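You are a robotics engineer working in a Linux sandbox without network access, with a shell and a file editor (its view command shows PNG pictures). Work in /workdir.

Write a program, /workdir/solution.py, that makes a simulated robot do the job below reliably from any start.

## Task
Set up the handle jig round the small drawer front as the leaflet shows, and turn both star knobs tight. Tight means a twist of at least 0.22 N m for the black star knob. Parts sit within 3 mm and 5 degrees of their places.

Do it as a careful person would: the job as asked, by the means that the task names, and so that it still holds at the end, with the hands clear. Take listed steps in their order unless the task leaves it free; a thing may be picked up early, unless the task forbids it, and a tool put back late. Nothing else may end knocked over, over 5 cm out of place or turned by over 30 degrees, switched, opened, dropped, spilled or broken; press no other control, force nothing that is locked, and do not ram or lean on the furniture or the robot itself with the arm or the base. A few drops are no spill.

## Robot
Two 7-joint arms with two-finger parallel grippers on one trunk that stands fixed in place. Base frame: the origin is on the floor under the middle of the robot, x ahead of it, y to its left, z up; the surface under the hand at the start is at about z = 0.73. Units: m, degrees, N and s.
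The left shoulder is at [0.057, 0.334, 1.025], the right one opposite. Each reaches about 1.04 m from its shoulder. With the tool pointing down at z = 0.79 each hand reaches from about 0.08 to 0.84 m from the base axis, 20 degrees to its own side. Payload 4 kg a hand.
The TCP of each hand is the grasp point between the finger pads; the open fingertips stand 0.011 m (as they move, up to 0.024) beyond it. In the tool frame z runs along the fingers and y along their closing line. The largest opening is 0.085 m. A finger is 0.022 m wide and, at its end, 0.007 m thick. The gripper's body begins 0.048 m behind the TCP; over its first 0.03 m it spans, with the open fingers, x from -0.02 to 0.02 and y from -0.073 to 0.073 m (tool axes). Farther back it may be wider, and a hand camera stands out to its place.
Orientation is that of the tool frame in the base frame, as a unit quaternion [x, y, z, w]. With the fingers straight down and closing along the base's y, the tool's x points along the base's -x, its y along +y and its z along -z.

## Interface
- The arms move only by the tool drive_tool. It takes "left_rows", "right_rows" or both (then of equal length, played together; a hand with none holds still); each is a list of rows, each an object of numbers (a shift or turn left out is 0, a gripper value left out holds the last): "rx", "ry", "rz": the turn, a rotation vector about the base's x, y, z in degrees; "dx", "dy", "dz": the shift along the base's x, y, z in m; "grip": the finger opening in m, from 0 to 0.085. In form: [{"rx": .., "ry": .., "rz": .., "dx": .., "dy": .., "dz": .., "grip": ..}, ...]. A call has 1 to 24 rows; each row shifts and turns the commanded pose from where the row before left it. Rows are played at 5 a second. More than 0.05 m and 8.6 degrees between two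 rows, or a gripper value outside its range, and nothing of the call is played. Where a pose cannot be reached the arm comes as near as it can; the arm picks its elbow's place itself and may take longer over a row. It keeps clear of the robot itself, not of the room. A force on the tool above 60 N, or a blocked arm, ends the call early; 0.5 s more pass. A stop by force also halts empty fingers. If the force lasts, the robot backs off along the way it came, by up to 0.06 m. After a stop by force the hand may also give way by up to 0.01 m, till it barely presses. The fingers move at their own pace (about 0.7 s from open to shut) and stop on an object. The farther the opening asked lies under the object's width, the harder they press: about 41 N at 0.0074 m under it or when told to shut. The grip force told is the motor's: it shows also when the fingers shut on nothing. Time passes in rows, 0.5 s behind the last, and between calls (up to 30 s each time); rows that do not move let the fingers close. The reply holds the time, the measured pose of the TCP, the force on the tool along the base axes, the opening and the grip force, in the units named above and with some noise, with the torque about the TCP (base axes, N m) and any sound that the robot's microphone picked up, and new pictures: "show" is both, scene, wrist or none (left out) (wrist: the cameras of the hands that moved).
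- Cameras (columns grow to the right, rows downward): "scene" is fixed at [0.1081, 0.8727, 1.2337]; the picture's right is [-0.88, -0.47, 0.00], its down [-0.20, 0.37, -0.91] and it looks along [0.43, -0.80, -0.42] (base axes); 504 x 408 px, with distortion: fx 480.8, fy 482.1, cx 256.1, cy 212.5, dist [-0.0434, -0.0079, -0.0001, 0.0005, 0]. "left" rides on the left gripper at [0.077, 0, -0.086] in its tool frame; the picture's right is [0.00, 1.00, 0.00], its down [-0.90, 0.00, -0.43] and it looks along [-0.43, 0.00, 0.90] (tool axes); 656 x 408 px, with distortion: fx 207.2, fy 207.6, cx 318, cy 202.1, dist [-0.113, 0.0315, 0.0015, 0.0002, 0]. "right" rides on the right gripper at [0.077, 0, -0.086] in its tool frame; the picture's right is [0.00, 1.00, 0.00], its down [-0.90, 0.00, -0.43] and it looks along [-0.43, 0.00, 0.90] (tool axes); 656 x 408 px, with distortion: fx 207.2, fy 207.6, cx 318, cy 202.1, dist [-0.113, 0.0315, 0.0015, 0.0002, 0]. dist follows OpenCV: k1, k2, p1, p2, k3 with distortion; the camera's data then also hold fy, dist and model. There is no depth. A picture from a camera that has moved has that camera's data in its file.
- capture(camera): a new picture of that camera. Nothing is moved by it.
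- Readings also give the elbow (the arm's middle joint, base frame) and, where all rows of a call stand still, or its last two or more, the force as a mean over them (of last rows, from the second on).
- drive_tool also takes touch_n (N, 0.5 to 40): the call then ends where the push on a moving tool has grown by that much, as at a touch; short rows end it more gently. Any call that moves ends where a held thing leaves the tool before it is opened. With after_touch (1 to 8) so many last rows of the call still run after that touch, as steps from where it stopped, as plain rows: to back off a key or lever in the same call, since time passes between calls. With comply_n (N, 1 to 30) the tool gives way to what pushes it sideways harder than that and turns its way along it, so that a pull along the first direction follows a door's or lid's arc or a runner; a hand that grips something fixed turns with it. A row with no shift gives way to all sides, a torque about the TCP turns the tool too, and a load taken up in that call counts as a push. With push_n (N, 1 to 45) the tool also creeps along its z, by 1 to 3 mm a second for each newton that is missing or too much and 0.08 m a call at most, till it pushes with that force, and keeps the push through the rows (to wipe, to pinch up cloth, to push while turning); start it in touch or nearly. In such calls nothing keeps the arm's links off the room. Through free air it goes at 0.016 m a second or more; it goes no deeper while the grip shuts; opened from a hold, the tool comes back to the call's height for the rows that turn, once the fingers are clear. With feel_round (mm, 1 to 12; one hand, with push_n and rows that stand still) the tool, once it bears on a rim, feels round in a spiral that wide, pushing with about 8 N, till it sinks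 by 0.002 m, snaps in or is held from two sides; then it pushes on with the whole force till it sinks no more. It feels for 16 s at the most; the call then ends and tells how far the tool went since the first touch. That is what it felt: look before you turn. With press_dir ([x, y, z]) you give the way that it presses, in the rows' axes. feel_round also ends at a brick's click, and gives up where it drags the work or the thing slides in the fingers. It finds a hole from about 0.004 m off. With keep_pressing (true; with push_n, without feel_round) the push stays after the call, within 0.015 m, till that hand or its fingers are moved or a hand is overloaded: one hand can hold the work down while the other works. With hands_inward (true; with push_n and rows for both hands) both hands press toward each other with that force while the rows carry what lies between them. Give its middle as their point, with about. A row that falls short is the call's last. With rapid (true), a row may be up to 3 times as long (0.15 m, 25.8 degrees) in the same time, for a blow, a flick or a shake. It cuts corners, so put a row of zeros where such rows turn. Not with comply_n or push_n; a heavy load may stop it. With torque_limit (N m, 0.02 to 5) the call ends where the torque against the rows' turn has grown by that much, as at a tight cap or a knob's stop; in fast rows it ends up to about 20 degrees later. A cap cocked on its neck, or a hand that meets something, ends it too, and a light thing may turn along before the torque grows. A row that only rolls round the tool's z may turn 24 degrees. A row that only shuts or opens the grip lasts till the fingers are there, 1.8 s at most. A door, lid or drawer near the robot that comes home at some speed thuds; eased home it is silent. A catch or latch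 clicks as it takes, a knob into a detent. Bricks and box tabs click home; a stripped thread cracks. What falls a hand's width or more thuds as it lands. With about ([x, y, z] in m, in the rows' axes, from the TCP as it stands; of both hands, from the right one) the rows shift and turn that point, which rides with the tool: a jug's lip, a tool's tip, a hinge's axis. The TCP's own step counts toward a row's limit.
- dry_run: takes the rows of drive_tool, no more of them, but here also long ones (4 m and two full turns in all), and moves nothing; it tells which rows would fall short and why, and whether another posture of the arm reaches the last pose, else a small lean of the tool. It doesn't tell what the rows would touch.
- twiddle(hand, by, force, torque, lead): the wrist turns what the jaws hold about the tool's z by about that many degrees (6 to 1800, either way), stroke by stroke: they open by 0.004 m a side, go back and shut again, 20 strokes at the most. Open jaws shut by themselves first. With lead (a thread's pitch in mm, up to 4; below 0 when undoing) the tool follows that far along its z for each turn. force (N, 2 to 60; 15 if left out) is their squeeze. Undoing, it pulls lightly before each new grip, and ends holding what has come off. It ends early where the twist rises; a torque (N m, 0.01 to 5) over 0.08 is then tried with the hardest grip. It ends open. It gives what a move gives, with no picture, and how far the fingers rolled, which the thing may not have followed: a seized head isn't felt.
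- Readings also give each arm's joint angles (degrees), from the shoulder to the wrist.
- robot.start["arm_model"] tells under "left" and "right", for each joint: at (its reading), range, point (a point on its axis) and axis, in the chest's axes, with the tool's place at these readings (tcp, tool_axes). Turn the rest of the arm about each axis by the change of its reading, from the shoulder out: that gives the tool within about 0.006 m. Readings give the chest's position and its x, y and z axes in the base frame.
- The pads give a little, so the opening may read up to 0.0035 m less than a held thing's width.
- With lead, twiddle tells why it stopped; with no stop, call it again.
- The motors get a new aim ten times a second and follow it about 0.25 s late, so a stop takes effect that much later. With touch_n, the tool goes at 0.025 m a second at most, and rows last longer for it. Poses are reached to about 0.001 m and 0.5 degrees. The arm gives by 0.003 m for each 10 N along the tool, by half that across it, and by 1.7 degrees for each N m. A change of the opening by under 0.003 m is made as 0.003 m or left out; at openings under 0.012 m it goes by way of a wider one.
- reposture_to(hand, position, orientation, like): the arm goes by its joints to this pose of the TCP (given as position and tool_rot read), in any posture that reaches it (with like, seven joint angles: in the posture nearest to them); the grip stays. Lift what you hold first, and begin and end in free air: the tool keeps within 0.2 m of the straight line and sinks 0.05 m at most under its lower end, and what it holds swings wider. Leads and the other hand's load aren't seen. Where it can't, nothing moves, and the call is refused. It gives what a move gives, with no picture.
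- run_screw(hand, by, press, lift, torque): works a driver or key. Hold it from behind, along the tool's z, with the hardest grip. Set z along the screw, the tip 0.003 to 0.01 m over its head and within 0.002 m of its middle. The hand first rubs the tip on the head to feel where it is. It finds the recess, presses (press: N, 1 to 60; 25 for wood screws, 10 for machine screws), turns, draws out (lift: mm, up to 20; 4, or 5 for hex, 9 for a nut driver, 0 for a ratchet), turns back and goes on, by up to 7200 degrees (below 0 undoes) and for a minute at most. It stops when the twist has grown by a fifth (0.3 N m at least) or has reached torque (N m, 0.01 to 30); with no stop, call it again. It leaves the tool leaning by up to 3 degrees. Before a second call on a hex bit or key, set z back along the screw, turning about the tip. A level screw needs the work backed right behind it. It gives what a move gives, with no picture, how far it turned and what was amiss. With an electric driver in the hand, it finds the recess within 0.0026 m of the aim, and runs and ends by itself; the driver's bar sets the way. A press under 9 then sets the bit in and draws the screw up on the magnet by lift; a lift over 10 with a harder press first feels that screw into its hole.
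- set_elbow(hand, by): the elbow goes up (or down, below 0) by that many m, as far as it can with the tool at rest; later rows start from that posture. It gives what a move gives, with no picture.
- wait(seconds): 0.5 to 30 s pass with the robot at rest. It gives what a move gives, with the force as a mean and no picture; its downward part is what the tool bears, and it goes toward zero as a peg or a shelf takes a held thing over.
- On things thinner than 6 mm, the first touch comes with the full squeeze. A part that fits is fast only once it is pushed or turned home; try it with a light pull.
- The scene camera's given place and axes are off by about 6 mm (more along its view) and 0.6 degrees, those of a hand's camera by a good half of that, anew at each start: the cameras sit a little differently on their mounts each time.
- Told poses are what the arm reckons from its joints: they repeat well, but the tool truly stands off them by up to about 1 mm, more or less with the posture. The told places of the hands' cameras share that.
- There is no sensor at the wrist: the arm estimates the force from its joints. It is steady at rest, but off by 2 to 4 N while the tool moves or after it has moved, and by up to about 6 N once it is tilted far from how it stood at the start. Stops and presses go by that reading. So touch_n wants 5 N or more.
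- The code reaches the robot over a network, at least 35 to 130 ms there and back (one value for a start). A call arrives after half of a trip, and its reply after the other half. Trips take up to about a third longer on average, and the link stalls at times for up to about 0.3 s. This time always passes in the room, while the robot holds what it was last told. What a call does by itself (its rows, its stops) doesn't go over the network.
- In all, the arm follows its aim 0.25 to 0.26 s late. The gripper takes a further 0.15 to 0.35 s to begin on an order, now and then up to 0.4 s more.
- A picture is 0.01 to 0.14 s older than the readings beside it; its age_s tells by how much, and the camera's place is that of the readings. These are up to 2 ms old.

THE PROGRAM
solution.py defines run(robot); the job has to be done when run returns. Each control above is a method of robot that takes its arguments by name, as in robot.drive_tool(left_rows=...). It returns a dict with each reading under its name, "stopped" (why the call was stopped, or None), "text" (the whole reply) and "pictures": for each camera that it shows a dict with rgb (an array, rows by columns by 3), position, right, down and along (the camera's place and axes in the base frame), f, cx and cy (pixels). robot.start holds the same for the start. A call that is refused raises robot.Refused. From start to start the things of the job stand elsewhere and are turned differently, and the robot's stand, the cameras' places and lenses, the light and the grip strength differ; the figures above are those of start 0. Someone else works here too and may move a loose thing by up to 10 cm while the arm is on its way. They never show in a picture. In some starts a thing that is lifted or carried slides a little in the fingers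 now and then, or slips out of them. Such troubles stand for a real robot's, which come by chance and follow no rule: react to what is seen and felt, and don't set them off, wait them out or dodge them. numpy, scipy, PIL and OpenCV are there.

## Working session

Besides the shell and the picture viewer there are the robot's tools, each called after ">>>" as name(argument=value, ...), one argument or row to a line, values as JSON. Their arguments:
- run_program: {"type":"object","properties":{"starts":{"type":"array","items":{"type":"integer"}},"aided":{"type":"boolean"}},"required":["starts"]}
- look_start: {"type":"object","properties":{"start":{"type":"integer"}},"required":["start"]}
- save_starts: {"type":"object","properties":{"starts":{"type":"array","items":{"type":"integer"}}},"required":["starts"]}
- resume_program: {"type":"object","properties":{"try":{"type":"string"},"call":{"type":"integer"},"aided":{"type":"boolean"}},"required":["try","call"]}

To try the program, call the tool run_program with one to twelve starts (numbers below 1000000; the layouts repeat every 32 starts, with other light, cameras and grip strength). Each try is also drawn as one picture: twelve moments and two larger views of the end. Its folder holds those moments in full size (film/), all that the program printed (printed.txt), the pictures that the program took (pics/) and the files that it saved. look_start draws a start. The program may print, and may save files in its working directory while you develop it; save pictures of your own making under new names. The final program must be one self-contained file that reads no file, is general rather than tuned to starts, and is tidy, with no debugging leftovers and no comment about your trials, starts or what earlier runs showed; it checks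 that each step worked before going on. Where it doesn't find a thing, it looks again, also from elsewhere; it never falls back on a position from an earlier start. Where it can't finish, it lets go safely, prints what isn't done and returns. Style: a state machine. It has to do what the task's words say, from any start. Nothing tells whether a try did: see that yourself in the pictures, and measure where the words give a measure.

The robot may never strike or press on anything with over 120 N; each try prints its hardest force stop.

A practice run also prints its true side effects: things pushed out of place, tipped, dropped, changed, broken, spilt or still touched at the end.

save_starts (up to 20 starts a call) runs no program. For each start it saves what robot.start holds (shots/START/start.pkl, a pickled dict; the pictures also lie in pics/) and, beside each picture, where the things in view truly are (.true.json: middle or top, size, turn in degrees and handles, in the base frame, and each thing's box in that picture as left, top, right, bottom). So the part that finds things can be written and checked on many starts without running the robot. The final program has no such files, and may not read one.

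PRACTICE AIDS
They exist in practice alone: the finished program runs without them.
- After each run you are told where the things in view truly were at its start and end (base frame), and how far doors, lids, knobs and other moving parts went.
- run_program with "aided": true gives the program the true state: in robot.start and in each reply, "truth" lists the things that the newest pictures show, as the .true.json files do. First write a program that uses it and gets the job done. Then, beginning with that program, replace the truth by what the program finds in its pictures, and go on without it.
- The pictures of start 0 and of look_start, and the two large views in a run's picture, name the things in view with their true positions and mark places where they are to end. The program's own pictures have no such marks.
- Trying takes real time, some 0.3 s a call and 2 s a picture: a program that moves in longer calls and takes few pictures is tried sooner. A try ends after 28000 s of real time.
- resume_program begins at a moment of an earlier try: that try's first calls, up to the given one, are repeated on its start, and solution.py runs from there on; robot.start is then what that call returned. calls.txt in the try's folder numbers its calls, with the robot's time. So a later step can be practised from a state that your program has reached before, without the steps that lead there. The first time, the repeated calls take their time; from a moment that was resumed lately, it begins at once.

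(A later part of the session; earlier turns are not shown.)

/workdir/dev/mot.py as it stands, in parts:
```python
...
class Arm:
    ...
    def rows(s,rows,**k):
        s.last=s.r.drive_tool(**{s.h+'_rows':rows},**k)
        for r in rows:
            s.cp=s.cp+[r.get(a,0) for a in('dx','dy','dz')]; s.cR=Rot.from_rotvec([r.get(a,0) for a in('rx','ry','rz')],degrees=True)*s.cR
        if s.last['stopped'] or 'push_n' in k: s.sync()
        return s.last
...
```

>>> run_program(
  starts=[100,101,102,103,104,105,106,107,108,109,110,111],
  aided=false,
)

```text
start 100: the program ran to its end; ended at 1401 s after 569 calls; force stops 0; side effects: none; picture: runs/047_start100/film.png
truly, at the start (base frame, m): brass dog middle [0.421, 0.076, 0.747], turned 138.0 degrees; brass dog middle [0.621, 0.19, 0.747], turned 75.0 degrees; brass dog middle [0.325, 0.116, 0.747], turned 58.0 degrees; brass dog middle [0.835, 0.275, 0.747], turned -165.0 degrees; silver drill bush middle [0.516, 0.19, 0.741], turned 61.0 degrees; silver drill bush middle [0.487, 0.131, 0.74], turned -89.0 degrees; black drill bush middle [0.688, 0.209, 0.741], turned -73.0 degrees; small drawer front middle [0.421, -0.145, 0.739], turned -63.0 degrees; dowelled fence middle [0.679, -0.264, 0.746], turned 90.0 degrees; red guide bar middle [0.73, 0.011, 0.746], turned -91.0 degrees; spacer block middle [0.817, -0.356, 0.739], turned -3.0 degrees; thick washer middle [0.735, 0.305, 0.766], turned -90.0 degrees; spacer block middle [0.73, -0.344, 0.739], turned -172.0 degrees; thick washer middle [0.735, 0.245, 0.766], turned -90.0 degrees; black star knob middle [0.731, -0.176, 0.74], turned -152.0 degrees; black star knob middle [0.759, -0.255, 0.74], turned 112.0 degrees
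truly, at the end (base frame, m): brass dog middle [0.629, 0.065, 0.753], turned 153.0 degrees; brass dog middle [0.629, -0.045, 0.753], turned 20.0 degrees; silver drill bush middle [0.59, 0.073, 0.785], turned 51.0 degrees; silver drill bush middle [0.589, -0.055, 0.785], turned 101.0 degrees; black drill bush middle [0.589, 0.009, 0.785], turned -91.0 degrees; small drawer front middle [0.589, 0.009, 0.763], turned -91.0 degrees; dowelled fence middle [0.551, 0.01, 0.756], turned 89.0 degrees; red guide bar middle [0.589, 0.009, 0.779], turned -90.0 degrees; spacer block middle [0.589, 0.135, 0.763], turned 90.0 degrees; spacer block middle [0.59, -0.116, 0.763], turned -90.0 degrees; thick washer middle [0.59, -0.116, 0.786], turned -126.0 degrees; black star knob middle [0.59, -0.115, 0.799], turned -143.0 degrees; black star knob middle [0.59, 0.135, 0.799], turned 154.0 degrees; brass knob middle [0.51, 0.435, 0.753], turned 90.0 degrees; dark drawer middle [0.53, 0.503, 0.774], turned -90.0 degrees; brass knob middle [0.56, 0.435, 0.753], turned 90.0 degrees
The silver bush was not held as it should be.
The jig is set up and both knobs are tight.

start 101: the program ran to its end; ended at 1250 s after 504 calls; force stops 0; side effects: none; picture: runs/047_start101/film.png
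truly, at the start (base frame, m): brass dog middle [0.67, 0.418, 0.74], turned -172.0 degrees; brass dog middle [0.412, 0.049, 0.747], turned -111.0 degrees; brass dog middle [0.68, 0.151, 0.747], turned -3.0 degrees; brass dog middle [0.507, -0.023, 0.747], turned 155.0 degrees; silver drill bush middle [0.483, 0.248, 0.741], turned 112.0 degrees; silver drill bush middle [0.487, 0.434, 0.741], turned -123.0 degrees; black drill bush middle [0.452, 0.382, 0.741], turned 53.0 degrees; small drawer front middle [0.434, -0.188, 0.739], turned -32.0 degrees; dowelled fence middle [0.65, -0.307, 0.746], turned 95.0 degrees; red guide bar middle [0.725, 0.06, 0.746], turned -90.0 degrees; spacer block middle [0.534, -0.352, 0.739], turned 30.0 degrees; thick washer middle [0.735, 0.355, 0.766], turned -90.0 degrees; spacer block middle [0.716, -0.375, 0.739], turned -96.0 degrees; thick washer middle [0.735, 0.295, 0.766], turned -90.0 degrees; black star knob middle [0.661, -0.118, 0.74], turned 96.0 degrees; black star knob middle [0.717, -0.296, 0.74], turned 29.0 degrees
truly, at the end (base frame, m): brass dog middle [0.629, 0.005, 0.753], turned -104.0 degrees; brass dog middle [0.629, 0.115, 0.753], turned 2.0 degrees; silver drill bush middle [0.59, -0.004, 0.785], turned 145.0 degrees; silver drill bush middle [0.591, 0.125, 0.785], turned -166.0 degrees; black drill bush middle [0.591, 0.061, 0.785], turned 20.0 degrees; small drawer front middle [0.591, 0.059, 0.763], turned -90.0 degrees; dowelled fence middle [0.551, 0.06, 0.756], turned 90.0 degrees; red guide bar middle [0.59, 0.06, 0.779], turned -90.0 degrees; spacer block middle [0.59, -0.065, 0.763], turned 90.0 degrees; thick washer middle [0.59, -0.065, 0.786], turned -134.0 degrees; spacer block middle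 [0.591, 0.185, 0.763], turned 0.0 degrees; black star knob middle [0.59, 0.185, 0.799], turned 79.0 degrees; black star knob middle [0.59, -0.065, 0.799], turned 5.0 degrees; brass knob middle [0.51, 0.485, 0.753], turned 90.0 degrees; dark drawer middle [0.53, 0.553, 0.774], turned -90.0 degrees; brass knob middle [0.56, 0.485, 0.753], turned 90.0 degrees
The brass dog has been moved to where there is more room.
The jig is set up and both knobs are tight.

start 102: the program ran to its end; ended at 1214 s after 478 calls; force stops 0; side effects: none; picture: runs/047_start102/film.png
truly, at the start (base frame, m): brass dog middle [0.716, 0.33, 0.747], turned 120.0 degrees; brass dog middle [0.398, 0.162, 0.747], turned 61.0 degrees; brass dog middle [0.663, 0.318, 0.747], turned 54.0 degrees; brass dog middle [0.455, 0.022, 0.747], turned -88.0 degrees; silver drill bush middle [0.478, 0.326, 0.741], turned -178.0 degrees; silver drill bush middle [0.43, 0.103, 0.741], turned -49.0 degrees; black drill bush middle [0.687, -0.002, 0.74], turned 88.0 degrees; small drawer front middle [0.442, -0.33, 0.739], turned -135.0 degrees; dowelled fence middle [0.399, -0.19, 0.746], turned 174.0 degrees; red guide bar middle [0.725, -0.04, 0.746], turned -90.0 degrees; spacer block middle [0.441, -0.068, 0.739], turned 54.0 degrees; thick washer middle [0.735, 0.255, 0.766], turned -90.0 degrees; spacer block middle [0.729, -0.402, 0.739], turned 27.0 degrees; thick washer middle [0.735, 0.195, 0.766], turned -90.0 degrees; black star knob middle [0.734, -0.281, 0.74], turned 53.0 degrees; black star knob middle [0.824, -0.347, 0.74], turned 101.0 degrees
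truly, at the end (base frame, m): brass dog middle [0.629, -0.095, 0.753], turned 44.0 degrees; brass dog middle [0.629, 0.015, 0.753], turned -92.0 degrees; silver drill bush middle [0.591, -0.105, 0.785], turned 150.0 degrees; silver drill bush middle [0.591, 0.023, 0.785], turned -53.0 degrees; black drill bush middle [0.59, -0.041, 0.785], turned 65.0 degrees; small drawer front middle [0.59, -0.041, 0.763], turned -90.0 degrees; dowelled fence middle [0.551, -0.04, 0.756], turned -90.0 degrees; red guide bar middle [0.591, -0.041, 0.779], turned -90.0 degrees; spacer block middle [0.591, 0.084, 0.763], turned 89.0 degrees; spacer block middle [0.59, -0.164, 0.763], turned 1.0 degrees; thick washer middle [0.589, -0.165, 0.786], turned -73.0 degrees; black star knob middle [0.59, -0.165, 0.799], turned 10.0 degrees; black star knob middle [0.59, 0.085, 0.799], turned 149.0 degrees; brass knob middle [0.51, 0.385, 0.753], turned 90.0 degrees; dark drawer middle [0.53, 0.453, 0.774], turned -90.0 degrees; brass knob middle [0.56, 0.385, 0.753], turned 90.0 degrees
The black bush has been moved to where there is more room.
The jig is set up and both knobs are tight.

start 103: the program ran to its end; ended at 1125 s after 428 calls; force stops 0; side effects: none; picture: runs/047_start103/film.png
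truly, at the start (base frame, m): brass dog middle [0.712, 0.142, 0.747], turned 178.0 degrees; brass dog middle [0.455, 0.332, 0.747], turned 32.0 degrees; brass dog middle [0.383, 0.103, 0.747], turned -86.0 degrees; brass dog middle [0.712, 0.297, 0.747], turned -24.0 degrees; silver drill bush middle [0.652, 0.141, 0.741], turned -13.0 degrees; silver drill bush middle [0.491, 0.09, 0.741], turned 97.0 degrees; black drill bush middle [0.427, 0.231, 0.741], turned 170.0 degrees; small drawer front middle [0.529, -0.288, 0.739], turned -87.0 degrees; dowelled fence middle [0.603, -0.31, 0.749], turned -90.0 degrees; red guide bar middle [0.724, -0.038, 0.746], turned -86.0 degrees; spacer block middle [0.339, -0.254, 0.739], turned 131.0 degrees; thick washer middle [0.735, 0.255, 0.766], turned -90.0 degrees; spacer block middle [0.751, -0.361, 0.739], turned -151.0 degrees; thick washer middle [0.735, 0.195, 0.766], turned -90.0 degrees; black star knob middle [0.703, -0.26, 0.74], turned 80.0 degrees; black star knob middle [0.829, -0.313, 0.74], turned 142.0 degrees
truly, at the end (base frame, m): brass dog middle [0.629, 0.015, 0.753], turned 164.0 degrees; brass dog middle [0.629, -0.095, 0.753], turned -25.0 degrees; silver drill bush middle [0.59, 0.025, 0.785], turned -29.0 degrees; silver drill bush middle [0.59, -0.103, 0.785], turned 69.0 degrees; black drill bush middle [0.59, -0.039, 0.785], turned 144.0 degrees; small drawer front middle [0.59, -0.04, 0.763], turned -90.0 degrees; dowelled fence middle [0.551, -0.039, 0.756], turned -90.0 degrees; red guide bar middle [0.59, -0.039, 0.779], turned -90.0 degrees; spacer block middle [0.59, 0.086, 0.763], turned -180.0 degrees; thick washer middle [0.59, -0.164, 0.786], turned -145.0 degrees; spacer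 block middle [0.591, -0.164, 0.763], turned -90.0 degrees; black star knob middle [0.59, -0.165, 0.799], turned 82.0 degrees; black star knob middle [0.59, 0.085, 0.799], turned 155.0 degrees; brass knob middle [0.51, 0.385, 0.753], turned 90.0 degrees; dark drawer middle [0.53, 0.453, 0.774], turned -90.0 degrees; brass knob middle [0.56, 0.385, 0.753], turned 90.0 degrees
The jig is set up and both knobs are tight.

start 104: the program ran to its end; ended at 1122 s after 432 calls; force stops 0; side effects: none; picture: runs/047_start104/film.png
truly, at the start (base frame, m): brass dog middle [0.531, 0.161, 0.747], turned 13.0 degrees; brass dog middle [0.388, 0.073, 0.747], turned 68.0 degrees; brass dog middle [0.625, 0.316, 0.747], turned 108.0 degrees; brass dog middle [0.686, 0.317, 0.747], turned 157.0 degrees; silver drill bush middle [0.465, 0.168, 0.741], turned -146.0 degrees; silver drill bush middle [0.468, 0.232, 0.741], turned -141.0 degrees; black drill bush middle [0.812, 0.225, 0.741], turned 145.0 degrees; small drawer front middle [0.398, -0.179, 0.739], turned 4.0 degrees; dowelled fence middle [0.66, -0.317, 0.746], turned 63.0 degrees; red guide bar middle [0.725, -0.039, 0.746], turned -93.0 degrees; spacer block middle [0.671, -0.439, 0.739], turned 178.0 degrees; thick washer middle [0.735, 0.255, 0.766], turned -90.0 degrees; spacer block middle [0.833, -0.319, 0.739], turned -5.0 degrees; thick washer middle [0.735, 0.195, 0.766], turned -90.0 degrees; black star knob middle [0.767, -0.226, 0.74], turned 95.0 degrees; black star knob middle [0.765, -0.335, 0.74], turned 117.0 degrees
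truly, at the end (base frame, m): brass dog middle [0.629, 0.015, 0.753], turned 53.0 degrees; brass dog middle [0.628, -0.094, 0.753], turned 79.0 degrees; silver drill bush middle [0.589, 0.024, 0.785], turned -148.0 degrees; silver drill bush middle [0.59, -0.105, 0.785], turned -161.0 degrees; black drill bush middle [0.59, -0.041, 0.785], turned 117.0 degrees; small drawer front middle [0.591, -0.04, 0.763], turned 90.0 degrees; dowelled fence middle [0.551, -0.04, 0.756], turned 90.0 degrees; red guide bar middle [0.59, -0.041, 0.779], turned -90.0 degrees; spacer block middle [0.59, -0.164, 0.763], turned -90.0 degrees; spacer block middle [0.59, 0.086, 0.763], turned 90.0 degrees; thick washer middle [0.59, -0.165, 0.786], turned -127.0 degrees; black star knob middle [0.59, 0.085, 0.799], turned 75.0 degrees; black star knob middle [0.59, -0.165, 0.799], turned 80.0 degrees; brass knob middle [0.51, 0.385, 0.753], turned 90.0 degrees; dark drawer middle [0.53, 0.453, 0.774], turned -90.0 degrees; brass knob middle [0.56, 0.385, 0.753], turned 90.0 degrees
The jig is set up and both knobs are tight.

start 105: the program ran to its end; ended at 1117 s after 427 calls; force stops 0; side effects: none; picture: runs/047_start105/film.png
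truly, at the start (base frame, m): brass dog middle [0.556, 0.318, 0.747], turned 141.0 degrees; brass dog middle [0.386, 0.135, 0.747], turned 102.0 degrees; brass dog middle [0.867, 0.233, 0.747], turned 61.0 degrees; brass dog middle [0.665, 0.129, 0.747], turned -121.0 degrees; silver drill bush middle [0.825, 0.195, 0.741], turned -9.0 degrees; silver drill bush middle [0.671, 0.301, 0.741], turned 65.0 degrees; black drill bush middle [0.559, 0.157, 0.741], turned -135.0 degrees; small drawer front middle [0.424, -0.307, 0.739], turned -34.0 degrees; dowelled fence middle [0.654, -0.344, 0.746], turned -96.0 degrees; red guide bar middle [0.726, -0.02, 0.746], turned -86.0 degrees; spacer block middle [0.458, -0.15, 0.739], turned -76.0 degrees; thick washer middle [0.735, 0.255, 0.766], turned -90.0 degrees; spacer block middle [0.659, -0.226, 0.739], turned -40.0 degrees; thick washer middle [0.735, 0.195, 0.766], turned -90.0 degrees; black star knob middle [0.735, -0.247, 0.74], turned 94.0 degrees; black star knob middle [0.716, -0.384, 0.74], turned -1.0 degrees
truly, at the end (base frame, m): brass dog middle [0.628, 0.015, 0.753], turned 108.0 degrees; brass dog middle [0.629, -0.094, 0.753], turned -152.0 degrees; silver drill bush middle [0.591, -0.105, 0.785], turned -39.0 degrees; silver drill bush middle [0.591, 0.023, 0.785], turned 40.0 degrees; black drill bush middle [0.591, -0.041, 0.785], turned -151.0 degrees; small drawer front middle [0.589, -0.04, 0.763], turned -90.0 degrees; dowelled fence middle [0.551, -0.04, 0.756], turned -90.0 degrees; red guide bar middle [0.591, -0.041, 0.779], turned -90.0 degrees; spacer block middle [0.59, -0.164, 0.763], turned -90.0 degrees; spacer block middle [0.59, 0.086, 0.763], turned -90.0 degrees; thick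 washer middle [0.59, -0.165, 0.786], turned -120.0 degrees; black star knob middle [0.59, 0.085, 0.799], turned 81.0 degrees; black star knob middle [0.59, -0.165, 0.799], turned 8.0 degrees; brass knob middle [0.51, 0.385, 0.753], turned 90.0 degrees; dark drawer middle [0.53, 0.453, 0.774], turned -90.0 degrees; brass knob middle [0.56, 0.385, 0.753], turned 90.0 degrees
The jig is set up and both knobs are tight.

start 106: the program ran to its end; ended at 1741 s after 788 calls; force stops 0; side effects: none; picture: runs/047_start106/film.png
truly, at the start (base frame, m): brass dog middle [0.437, 0.37, 0.747], turned 60.0 degrees; brass dog middle [0.453, 0.457, 0.747], turned -109.0 degrees; brass dog middle [0.879, 0.305, 0.747], turned 90.0 degrees; brass dog middle [0.443, 0.28, 0.747], turned 128.0 degrees; silver drill bush middle [0.476, 0.22, 0.741], turned -171.0 degrees; silver drill bush middle [0.49, 0.051, 0.741], turned -23.0 degrees; black drill bush middle [0.654, 0.247, 0.741], turned 38.0 degrees; small drawer front middle [0.467, -0.247, 0.739], turned 100.0 degrees; dowelled fence middle [0.716, -0.326, 0.746], turned -10.0 degrees; red guide bar middle [0.721, 0.057, 0.746], turned -90.0 degrees; spacer block middle [0.67, -0.222, 0.739], turned -85.0 degrees; thick washer middle [0.735, 0.355, 0.766], turned -90.0 degrees; spacer block middle [0.825, -0.236, 0.739], turned -166.0 degrees; thick washer middle [0.735, 0.295, 0.766], turned -90.0 degrees; black star knob middle [0.736, -0.149, 0.74], turned 97.0 degrees; black star knob middle [0.753, -0.265, 0.74], turned 82.0 degrees
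truly, at the end (base frame, m): brass dog middle [0.629, 0.006, 0.753], turned 0.0 degrees; brass dog middle [0.629, 0.115, 0.753], turned -146.0 degrees; silver drill bush middle [0.59, 0.123, 0.785], turned 178.0 degrees; silver drill bush middle [0.591, -0.004, 0.785], turned -37.0 degrees; black drill bush middle [0.589, 0.06, 0.785], turned 12.0 degrees; small drawer front middle [0.589, 0.06, 0.763], turned 90.0 degrees; dowelled fence middle [0.551, 0.06, 0.756], turned 90.0 degrees; red guide bar middle [0.59, 0.059, 0.779], turned -90.0 degrees; spacer block middle [0.59, -0.064, 0.763], turned -90.0 degrees; spacer block middle [0.591, 0.185, 0.763], turned -90.0 degrees; thick washer middle [0.589, -0.064, 0.786], turned -95.0 degrees; black star knob middle [0.59, 0.185, 0.799], turned 152.0 degrees; black star knob middle [0.59, -0.065, 0.799], turned 78.0 degrees; brass knob middle [0.51, 0.485, 0.753], turned 90.0 degrees; dark drawer middle [0.53, 0.553, 0.774], turned -90.0 degrees; brass knob middle [0.56, 0.485, 0.753], turned 90.0 degrees
Things round the brass dog are not where they were.
The guide bar did not go in.
The guide bar did not go in.
The guide bar did not go in.
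The guide bar was not held as it should be.
The washer was not held as it should be.
The jig is set up and both knobs are tight.

start 107: the program ran to its end; ended at 1097 s after 425 calls; force stops 0; side effects: none; picture: runs/047_start107/film.png
truly, at the start (base frame, m): brass dog middle [0.411, 0.121, 0.747], turned 52.0 degrees; brass dog middle [0.477, 0.057, 0.747], turned -151.0 degrees; brass dog middle [0.312, 0.264, 0.747], turned 29.0 degrees; brass dog middle [0.728, 0.416, 0.747], turned 125.0 degrees; silver drill bush middle [0.476, 0.146, 0.741], turned 32.0 degrees; silver drill bush middle [0.492, 0.101, 0.741], turned -153.0 degrees; black drill bush middle [0.45, 0.212, 0.741], turned 151.0 degrees; small drawer front middle [0.448, -0.16, 0.739], turned 165.0 degrees; dowelled fence middle [0.859, -0.206, 0.746], turned -110.0 degrees; red guide bar middle [0.725, 0.06, 0.746], turned -90.0 degrees; spacer block middle [0.61, -0.114, 0.739], turned -69.0 degrees; thick washer middle [0.735, 0.355, 0.766], turned -90.0 degrees; spacer block middle [0.525, -0.368, 0.739], turned 176.0 degrees; thick washer middle [0.735, 0.295, 0.766], turned -90.0 degrees; black star knob middle [0.704, -0.17, 0.74], turned 156.0 degrees; black star knob middle [0.74, -0.262, 0.74], turned 122.0 degrees
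truly, at the end (base frame, m): brass dog middle [0.628, 0.115, 0.753], turned 69.0 degrees; brass dog middle [0.629, 0.005, 0.753], turned -143.0 degrees; silver drill bush middle [0.591, 0.123, 0.785], turned 39.0 degrees; silver drill bush middle [0.591, -0.005, 0.785], turned -158.0 degrees; black drill bush middle [0.591, 0.059, 0.785], turned 148.0 degrees; small drawer front middle [0.59, 0.06, 0.763], turned 90.0 degrees; dowelled fence middle [0.551, 0.061, 0.756], turned -90.0 degrees; red guide bar middle [0.591, 0.059, 0.779], turned -90.0 degrees; spacer block middle [0.59, 0.186, 0.763], turned -90.0 degrees; spacer block middle [0.59, -0.064, 0.763], turned 180.0 degrees; thick washer middle [0.589, -0.064, 0.786], turned -132.0 degrees; black star knob middle [0.59, -0.065, 0.799], turned 154.0 degrees; black star knob middle [0.59, 0.185, 0.799], turned 153.0 degrees; brass knob middle [0.51, 0.485, 0.753], turned 90.0 degrees; dark drawer middle [0.53, 0.553, 0.774], turned -90.0 degrees; brass knob middle [0.56, 0.485, 0.753], turned 90.0 degrees
The jig is set up and both knobs are tight.

start 108: the program ran to its end; ended at 1330 s after 532 calls; force stops 0; side effects: none; picture: runs/047_start108/film.png
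truly, at the start (base frame, m): brass dog middle [0.495, 0.328, 0.747], turned 54.0 degrees; brass dog middle [0.47, 0.039, 0.747], turned -84.0 degrees; brass dog middle [0.442, 0.195, 0.747], turned 80.0 degrees; brass dog middle [0.73, 0.334, 0.747], turned -13.0 degrees; silver drill bush middle [0.507, 0.107, 0.741], turned 79.0 degrees; silver drill bush middle [0.453, -0.037, 0.741], turned 24.0 degrees; black drill bush middle [0.697, 0.157, 0.741], turned -106.0 degrees; small drawer front middle [0.357, -0.191, 0.739], turned -52.0 degrees; dowelled fence middle [0.802, -0.385, 0.746], turned 84.0 degrees; red guide bar middle [0.725, -0.04, 0.746], turned -90.0 degrees; spacer block middle [0.483, -0.227, 0.739], turned 132.0 degrees; thick washer middle [0.735, 0.255, 0.766], turned -90.0 degrees; spacer block middle [0.645, -0.383, 0.739], turned 139.0 degrees; thick washer middle [0.735, 0.195, 0.766], turned -90.0 degrees; black star knob middle [0.7, -0.276, 0.74], turned 68.0 degrees; black star knob middle [0.722, -0.353, 0.74], turned 115.0 degrees
truly, at the end (base frame, m): brass dog middle [0.629, -0.095, 0.753], turned -22.0 degrees; brass dog middle [0.629, 0.015, 0.753], turned -84.0 degrees; silver drill bush middle [0.59, -0.103, 0.785], turned 62.0 degrees; silver drill bush middle [0.59, 0.025, 0.785], turned 37.0 degrees; black drill bush middle [0.59, -0.04, 0.785], turned -129.0 degrees; small drawer front middle [0.59, -0.04, 0.763], turned -90.0 degrees; dowelled fence middle [0.551, -0.04, 0.756], turned 90.0 degrees; red guide bar middle [0.59, -0.04, 0.779], turned -90.0 degrees; spacer block middle [0.59, -0.164, 0.763], turned -180.0 degrees; spacer block middle [0.59, 0.085, 0.763], turned 90.0 degrees; thick washer middle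 [0.59, -0.165, 0.786], turned -82.0 degrees; black star knob middle [0.59, -0.165, 0.799], turned 73.0 degrees; black star knob middle [0.59, 0.085, 0.799], turned 148.0 degrees; brass knob middle [0.51, 0.385, 0.753], turned 90.0 degrees; dark drawer middle [0.53, 0.453, 0.774], turned -90.0 degrees; brass knob middle [0.56, 0.385, 0.753], turned 90.0 degrees
Things round the brass dog are not where they were.
The jig is set up and both knobs are tight.

start 109: the program ran to its end; ended at 1248 s after 518 calls; force stops 0; side effects: none; picture: runs/047_start109/film.png
truly, at the start (base frame, m): brass dog middle [0.376, 0.327, 0.747], turned 87.0 degrees; brass dog middle [0.475, 0.252, 0.747], turned -131.0 degrees; brass dog middle [0.609, 0.393, 0.747], turned -139.0 degrees; brass dog middle [0.46, 0.005, 0.747], turned 146.0 degrees; silver drill bush middle [0.748, 0.447, 0.741], turned -76.0 degrees; silver drill bush middle [0.556, 0.444, 0.741], turned 155.0 degrees; black drill bush middle [0.463, 0.146, 0.741], turned 112.0 degrees; small drawer front middle [0.424, -0.215, 0.739], turned 158.0 degrees; dowelled fence middle [0.603, -0.21, 0.749], turned -90.0 degrees; red guide bar middle [0.725, 0.06, 0.746], turned -90.0 degrees; spacer block middle [0.448, 0.089, 0.739], turned -165.0 degrees; thick washer middle [0.735, 0.355, 0.766], turned -90.0 degrees; spacer block middle [0.66, -0.168, 0.739], turned 163.0 degrees; thick washer middle [0.735, 0.295, 0.766], turned -90.0 degrees; black star knob middle [0.724, -0.176, 0.74], turned 85.0 degrees; black star knob middle [0.786, -0.229, 0.74], turned 122.0 degrees
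truly, at the end (base frame, m): brass dog middle [0.629, 0.115, 0.753], turned -138.0 degrees; brass dog middle [0.629, 0.006, 0.753], turned 143.0 degrees; silver drill bush middle [0.59, -0.005, 0.785], turned -116.0 degrees; silver drill bush middle [0.589, 0.123, 0.785], turned 145.0 degrees; black drill bush middle [0.59, 0.059, 0.785], turned 108.0 degrees; small drawer front middle [0.591, 0.06, 0.763], turned 90.0 degrees; dowelled fence middle [0.551, 0.061, 0.756], turned -90.0 degrees; red guide bar middle [0.59, 0.059, 0.779], turned -90.0 degrees; spacer block middle [0.59, -0.065, 0.763], turned -180.0 degrees; thick washer middle [0.59, 0.185, 0.786], turned -113.0 degrees; spacer block middle [0.591, 0.186, 0.763], turned -90.0 degrees; thick washer middle [0.59, -0.064, 0.786], turned -106.0 degrees; black star knob middle [0.59, -0.065, 0.799], turned 80.0 degrees; black star knob middle [0.59, 0.185, 0.799], turned 153.0 degrees; brass knob middle [0.51, 0.485, 0.753], turned 90.0 degrees; dark drawer middle [0.53, 0.553, 0.774], turned -90.0 degrees
The silver bush was not held as it should be.
The jig is set up and both knobs are tight.

start 110: the program ran to its end; ended at 1161 s after 441 calls; force stops 0; side effects: none; picture: runs/047_start110/film.png
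truly, at the start (base frame, m): brass dog middle [0.609, 0.42, 0.747], turned -48.0 degrees; brass dog middle [0.745, 0.418, 0.747], turned 174.0 degrees; brass dog middle [0.386, 0.279, 0.747], turned -100.0 degrees; brass dog middle [0.415, 0.195, 0.747], turned -65.0 degrees; silver drill bush middle [0.542, 0.054, 0.741], turned 104.0 degrees; silver drill bush middle [0.847, 0.403, 0.741], turned -139.0 degrees; black drill bush middle [0.515, 0.432, 0.741], turned 102.0 degrees; small drawer front middle [0.584, -0.203, 0.739], turned -89.0 degrees; dowelled fence middle [0.76, -0.34, 0.746], turned 150.0 degrees; red guide bar middle [0.771, 0.084, 0.746], turned 84.0 degrees; spacer block middle [0.482, -0.162, 0.739], turned 21.0 degrees; thick washer middle [0.785, 0.355, 0.766], turned -90.0 degrees; spacer block middle [0.404, -0.149, 0.739], turned 142.0 degrees; thick washer middle [0.785, 0.295, 0.766], turned -90.0 degrees; black star knob middle [0.801, -0.176, 0.74], turned 97.0 degrees; black star knob middle [0.727, -0.216, 0.74], turned 114.0 degrees
truly, at the end (base frame, m): brass dog middle [0.679, 0.115, 0.753], turned -77.0 degrees; brass dog middle [0.679, 0.005, 0.753], turned -172.0 degrees; silver drill bush middle [0.641, -0.004, 0.785], turned 98.0 degrees; silver drill bush middle [0.639, 0.124, 0.785], turned -171.0 degrees; black drill bush middle [0.64, 0.06, 0.785], turned 69.0 degrees; small drawer front middle [0.64, 0.059, 0.763], turned -90.0 degrees; dowelled fence middle [0.601, 0.061, 0.756], turned 90.0 degrees; red guide bar middle [0.64, 0.059, 0.779], turned 90.0 degrees; spacer block middle [0.64, 0.184, 0.763], turned 0.0 degrees; black star knob middle [0.64, 0.185, 0.799], turned 126.0 degrees; brass knob middle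 [0.56, 0.485, 0.753], turned 90.0 degrees; dark drawer middle [0.58, 0.553, 0.774], turned -90.0 degrees; brass knob middle [0.61, 0.485, 0.753], turned 90.0 degrees; brass knob middle [0.66, 0.485, 0.753], turned 90.0 degrees; pale drawer middle [0.67, 0.553, 0.774], turned -90.0 degrees; pale drawer middle [0.58, 0.645, 0.774], turned -90.0 degrees
The jig is set up and both knobs are tight.

start 111: the program ran to its end; ended at 1082 s after 424 calls; force stops 0; side effects: none; picture: runs/047_start111/film.png
truly, at the start (base frame, m): brass dog middle [0.481, 0.112, 0.747], turned 48.0 degrees; brass dog middle [0.45, -0.043, 0.747], turned 2.0 degrees; brass dog middle [0.464, 0.276, 0.747], turned -16.0 degrees; brass dog middle [0.633, 0.313, 0.747], turned 92.0 degrees; silver drill bush middle [0.505, 0.013, 0.741], turned 69.0 degrees; silver drill bush middle [0.458, 0.233, 0.741], turned 146.0 degrees; black drill bush middle [0.8, 0.228, 0.741], turned -5.0 degrees; small drawer front middle [0.437, -0.316, 0.739], turned 30.0 degrees; dowelled fence middle [0.603, -0.31, 0.749], turned -90.0 degrees; red guide bar middle [0.725, -0.04, 0.746], turned -90.0 degrees; spacer block middle [0.443, -0.168, 0.739], turned 93.0 degrees; thick washer middle [0.735, 0.255, 0.766], turned -90.0 degrees; spacer block middle [0.719, -0.287, 0.739], turned -155.0 degrees; thick washer middle [0.735, 0.195, 0.766], turned -90.0 degrees; black star knob middle [0.707, -0.222, 0.74], turned 91.0 degrees; black star knob middle [0.707, -0.361, 0.74], turned 90.0 degrees
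truly, at the end (base frame, m): brass dog middle [0.629, 0.015, 0.753], turned 27.0 degrees; brass dog middle [0.629, -0.095, 0.753], turned -78.0 degrees; silver drill bush middle [0.591, -0.104, 0.785], turned 58.0 degrees; silver drill bush middle [0.591, 0.024, 0.785], turned 132.0 degrees; black drill bush middle [0.59, -0.04, 0.785], turned -35.0 degrees; small drawer front middle [0.59, -0.04, 0.763], turned 90.0 degrees; dowelled fence middle [0.551, -0.04, 0.756], turned -90.0 degrees; red guide bar middle [0.59, -0.04, 0.779], turned -90.0 degrees; spacer block middle [0.59, -0.164, 0.763], turned 90.0 degrees; thick washer middle [0.59, -0.166, 0.786], turned -128.0 degrees; spacer block middle [0.59, 0.084, 0.763], turned 0.0 degrees; black star knob middle [0.59, -0.165, 0.799], turned 84.0 degrees; black star knob middle [0.59, 0.085, 0.799], turned 78.0 degrees; brass knob middle [0.51, 0.385, 0.753], turned 90.0 degrees; dark drawer middle [0.53, 0.453, 0.774], turned -90.0 degrees; brass knob middle [0.56, 0.385, 0.753], turned 90.0 degrees
The jig is set up and both knobs are tight.
```

View /workdir/runs/047_start110/film.png

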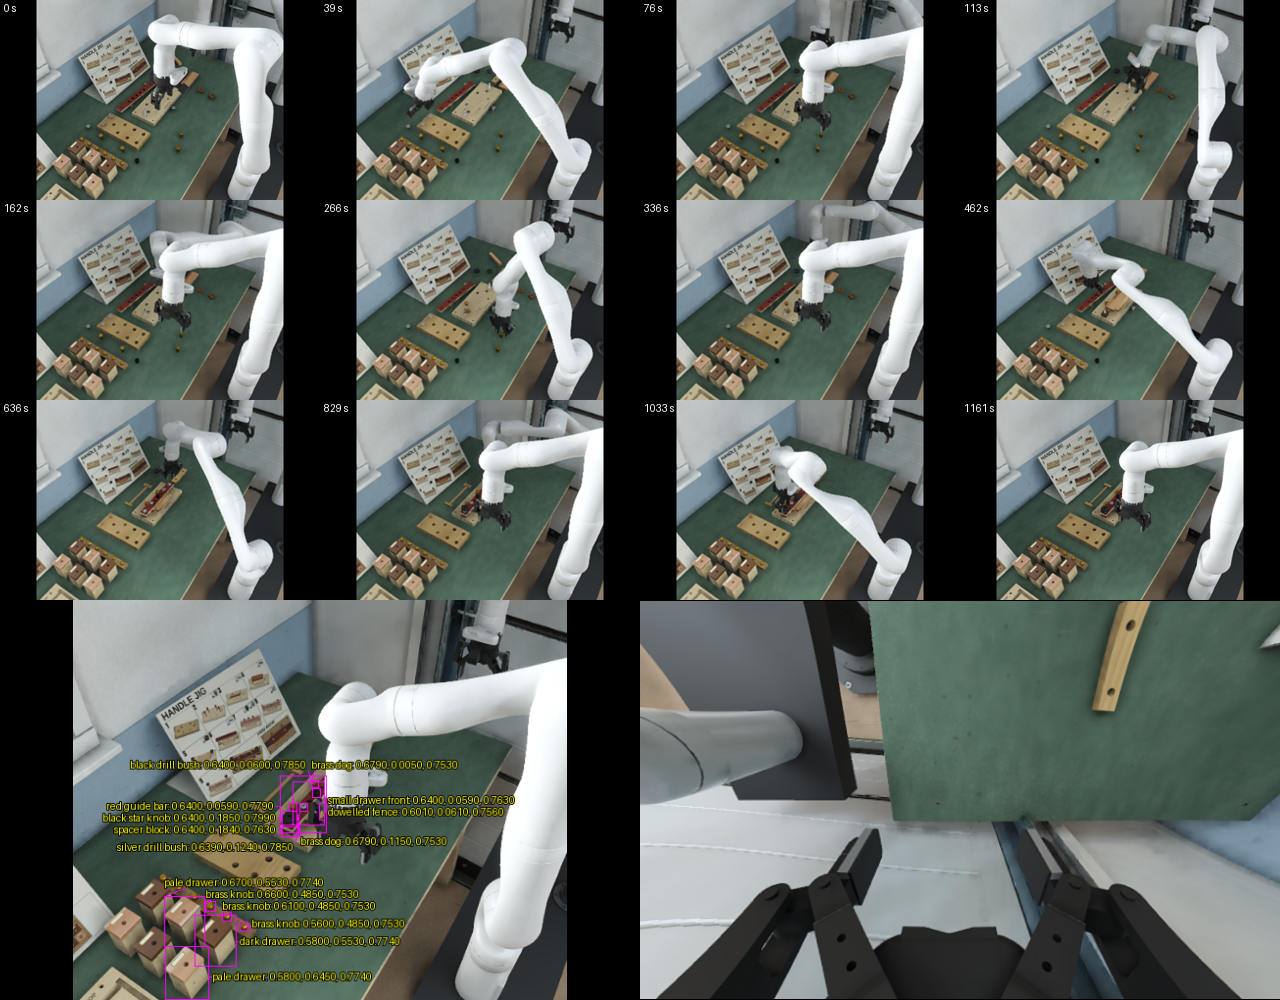

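View /workdir/runs/047_start106/film.png

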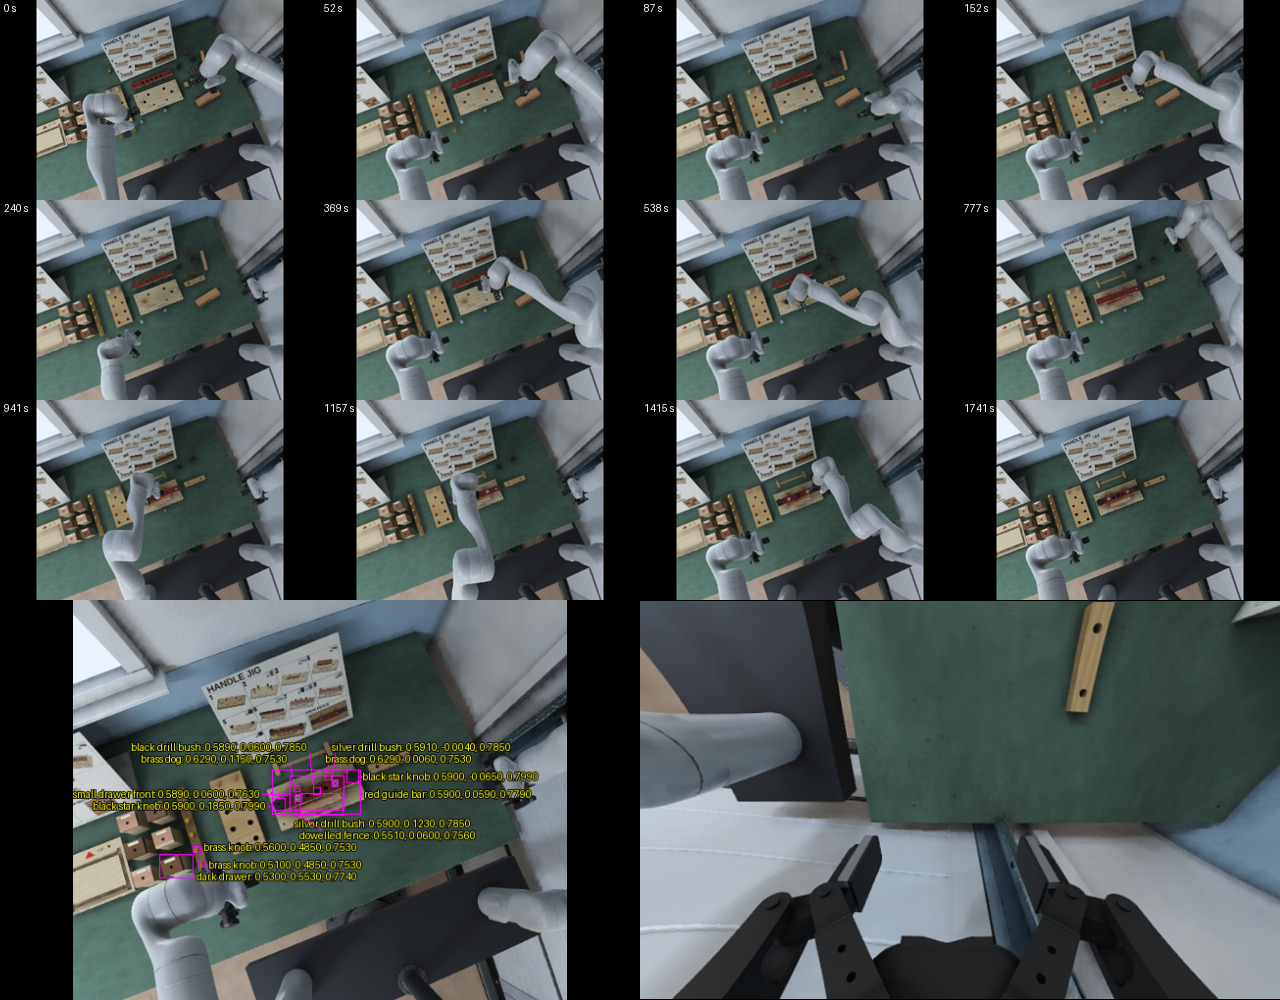

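```bash
cd /workdir; ls runs/047_start106 runs/047_start106/film; ls runs/047_start106/pics | wc -l; head -5 runs/047_start106/calls.txt | cut -c1-300; tail -22 runs/047_start110/calls.txt | cut -c1-300
```

```text
runs/047_start106:
calls.txt
film
film.png
pics
printed.txt
solution.py

runs/047_start106/film:
00_0s.png
01_52s.png
02_87s.png
03_152s.png
04_240s.png
05_369s.png
06_538s.png
07_777s.png
08_941s.png
09_1157s.png
10_1415s.png
11_1741s.png
526
1 4.2 s reposture_to
2 7.4 s reposture_to
3 8.1 s drive_tool
4 8.9 s drive_tool
5 11.1 s drive_tool
420 950.0 s drive_tool
421 950.8 s drive_tool
422 952.0 s drive_tool
423 952.8 s drive_tool
424 957.3 s drive_tool
425 958.1 s drive_tool
426 959.5 s drive_tool
427 960.9 s drive_tool
428 964.2 s drive_tool
429 965.0 s drive_tool
430 965.9 s drive_tool
431 968.1 s drive_tool
432 1033.3 s twiddle
433 1096.2 s twiddle
434 1151.6 s twiddle
435 1153.1 s drive_tool
436 1154.5 s drive_tool
437 1155.3 s drive_tool
438 1156.3 s drive_tool
439 1157.2 s drive_tool
440 1159.6 s drive_tool
441 1161.2 s drive_tool
```

```bash
cd /workdir; cat > dev/ends.py <<'E'
import sys,glob,cv2,numpy as np
run=sys.argv[1]; starts=sys.argv[2].split(','); rows=[]
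for s in starts:
    fs=sorted(glob.glob(f'runs/{run}_start{s}/pics/*t.png'),key=lambda f:int(f.split('/')[-1].split('_')[0]))
    ims=[cv2.imread(f)[0:330,110:530] for f in (fs[-4],fs[-1])]
    im=np.hstack(ims); cv2.putText(im,s,(5,25),0,0.9,(0,255,255),2); rows.append(im)
while len(rows)%2: rows.append(rows[-1]*0)
cv2.imwrite(f'v/{sys.argv[3]}.png',np.vstack([np.hstack(rows[i:i+2]) for i in range(0,len(rows),2)]))
E
python dev/ends.py 047 100,101,102,103,104,105 e1; python dev/ends.py 047 106,107,108,109,110,111 e2; ls runs/047_start110/pics | tail -4; grep -c twiddle runs/047_start*/calls.txt
```

```text
492_left.json
492_left.png
494_left.json
494_left.png
runs/047_start100/calls.txt:6
runs/047_start101/calls.txt:6
runs/047_start102/calls.txt:6
runs/047_start103/calls.txt:6
runs/047_start104/calls.txt:6
runs/047_start105/calls.txt:6
runs/047_start106/calls.txt:6
runs/047_start107/calls.txt:6
runs/047_start108/calls.txt:6
runs/047_start109/calls.txt:6
runs/047_start110/calls.txt:6
runs/047_start111/calls.txt:6
```

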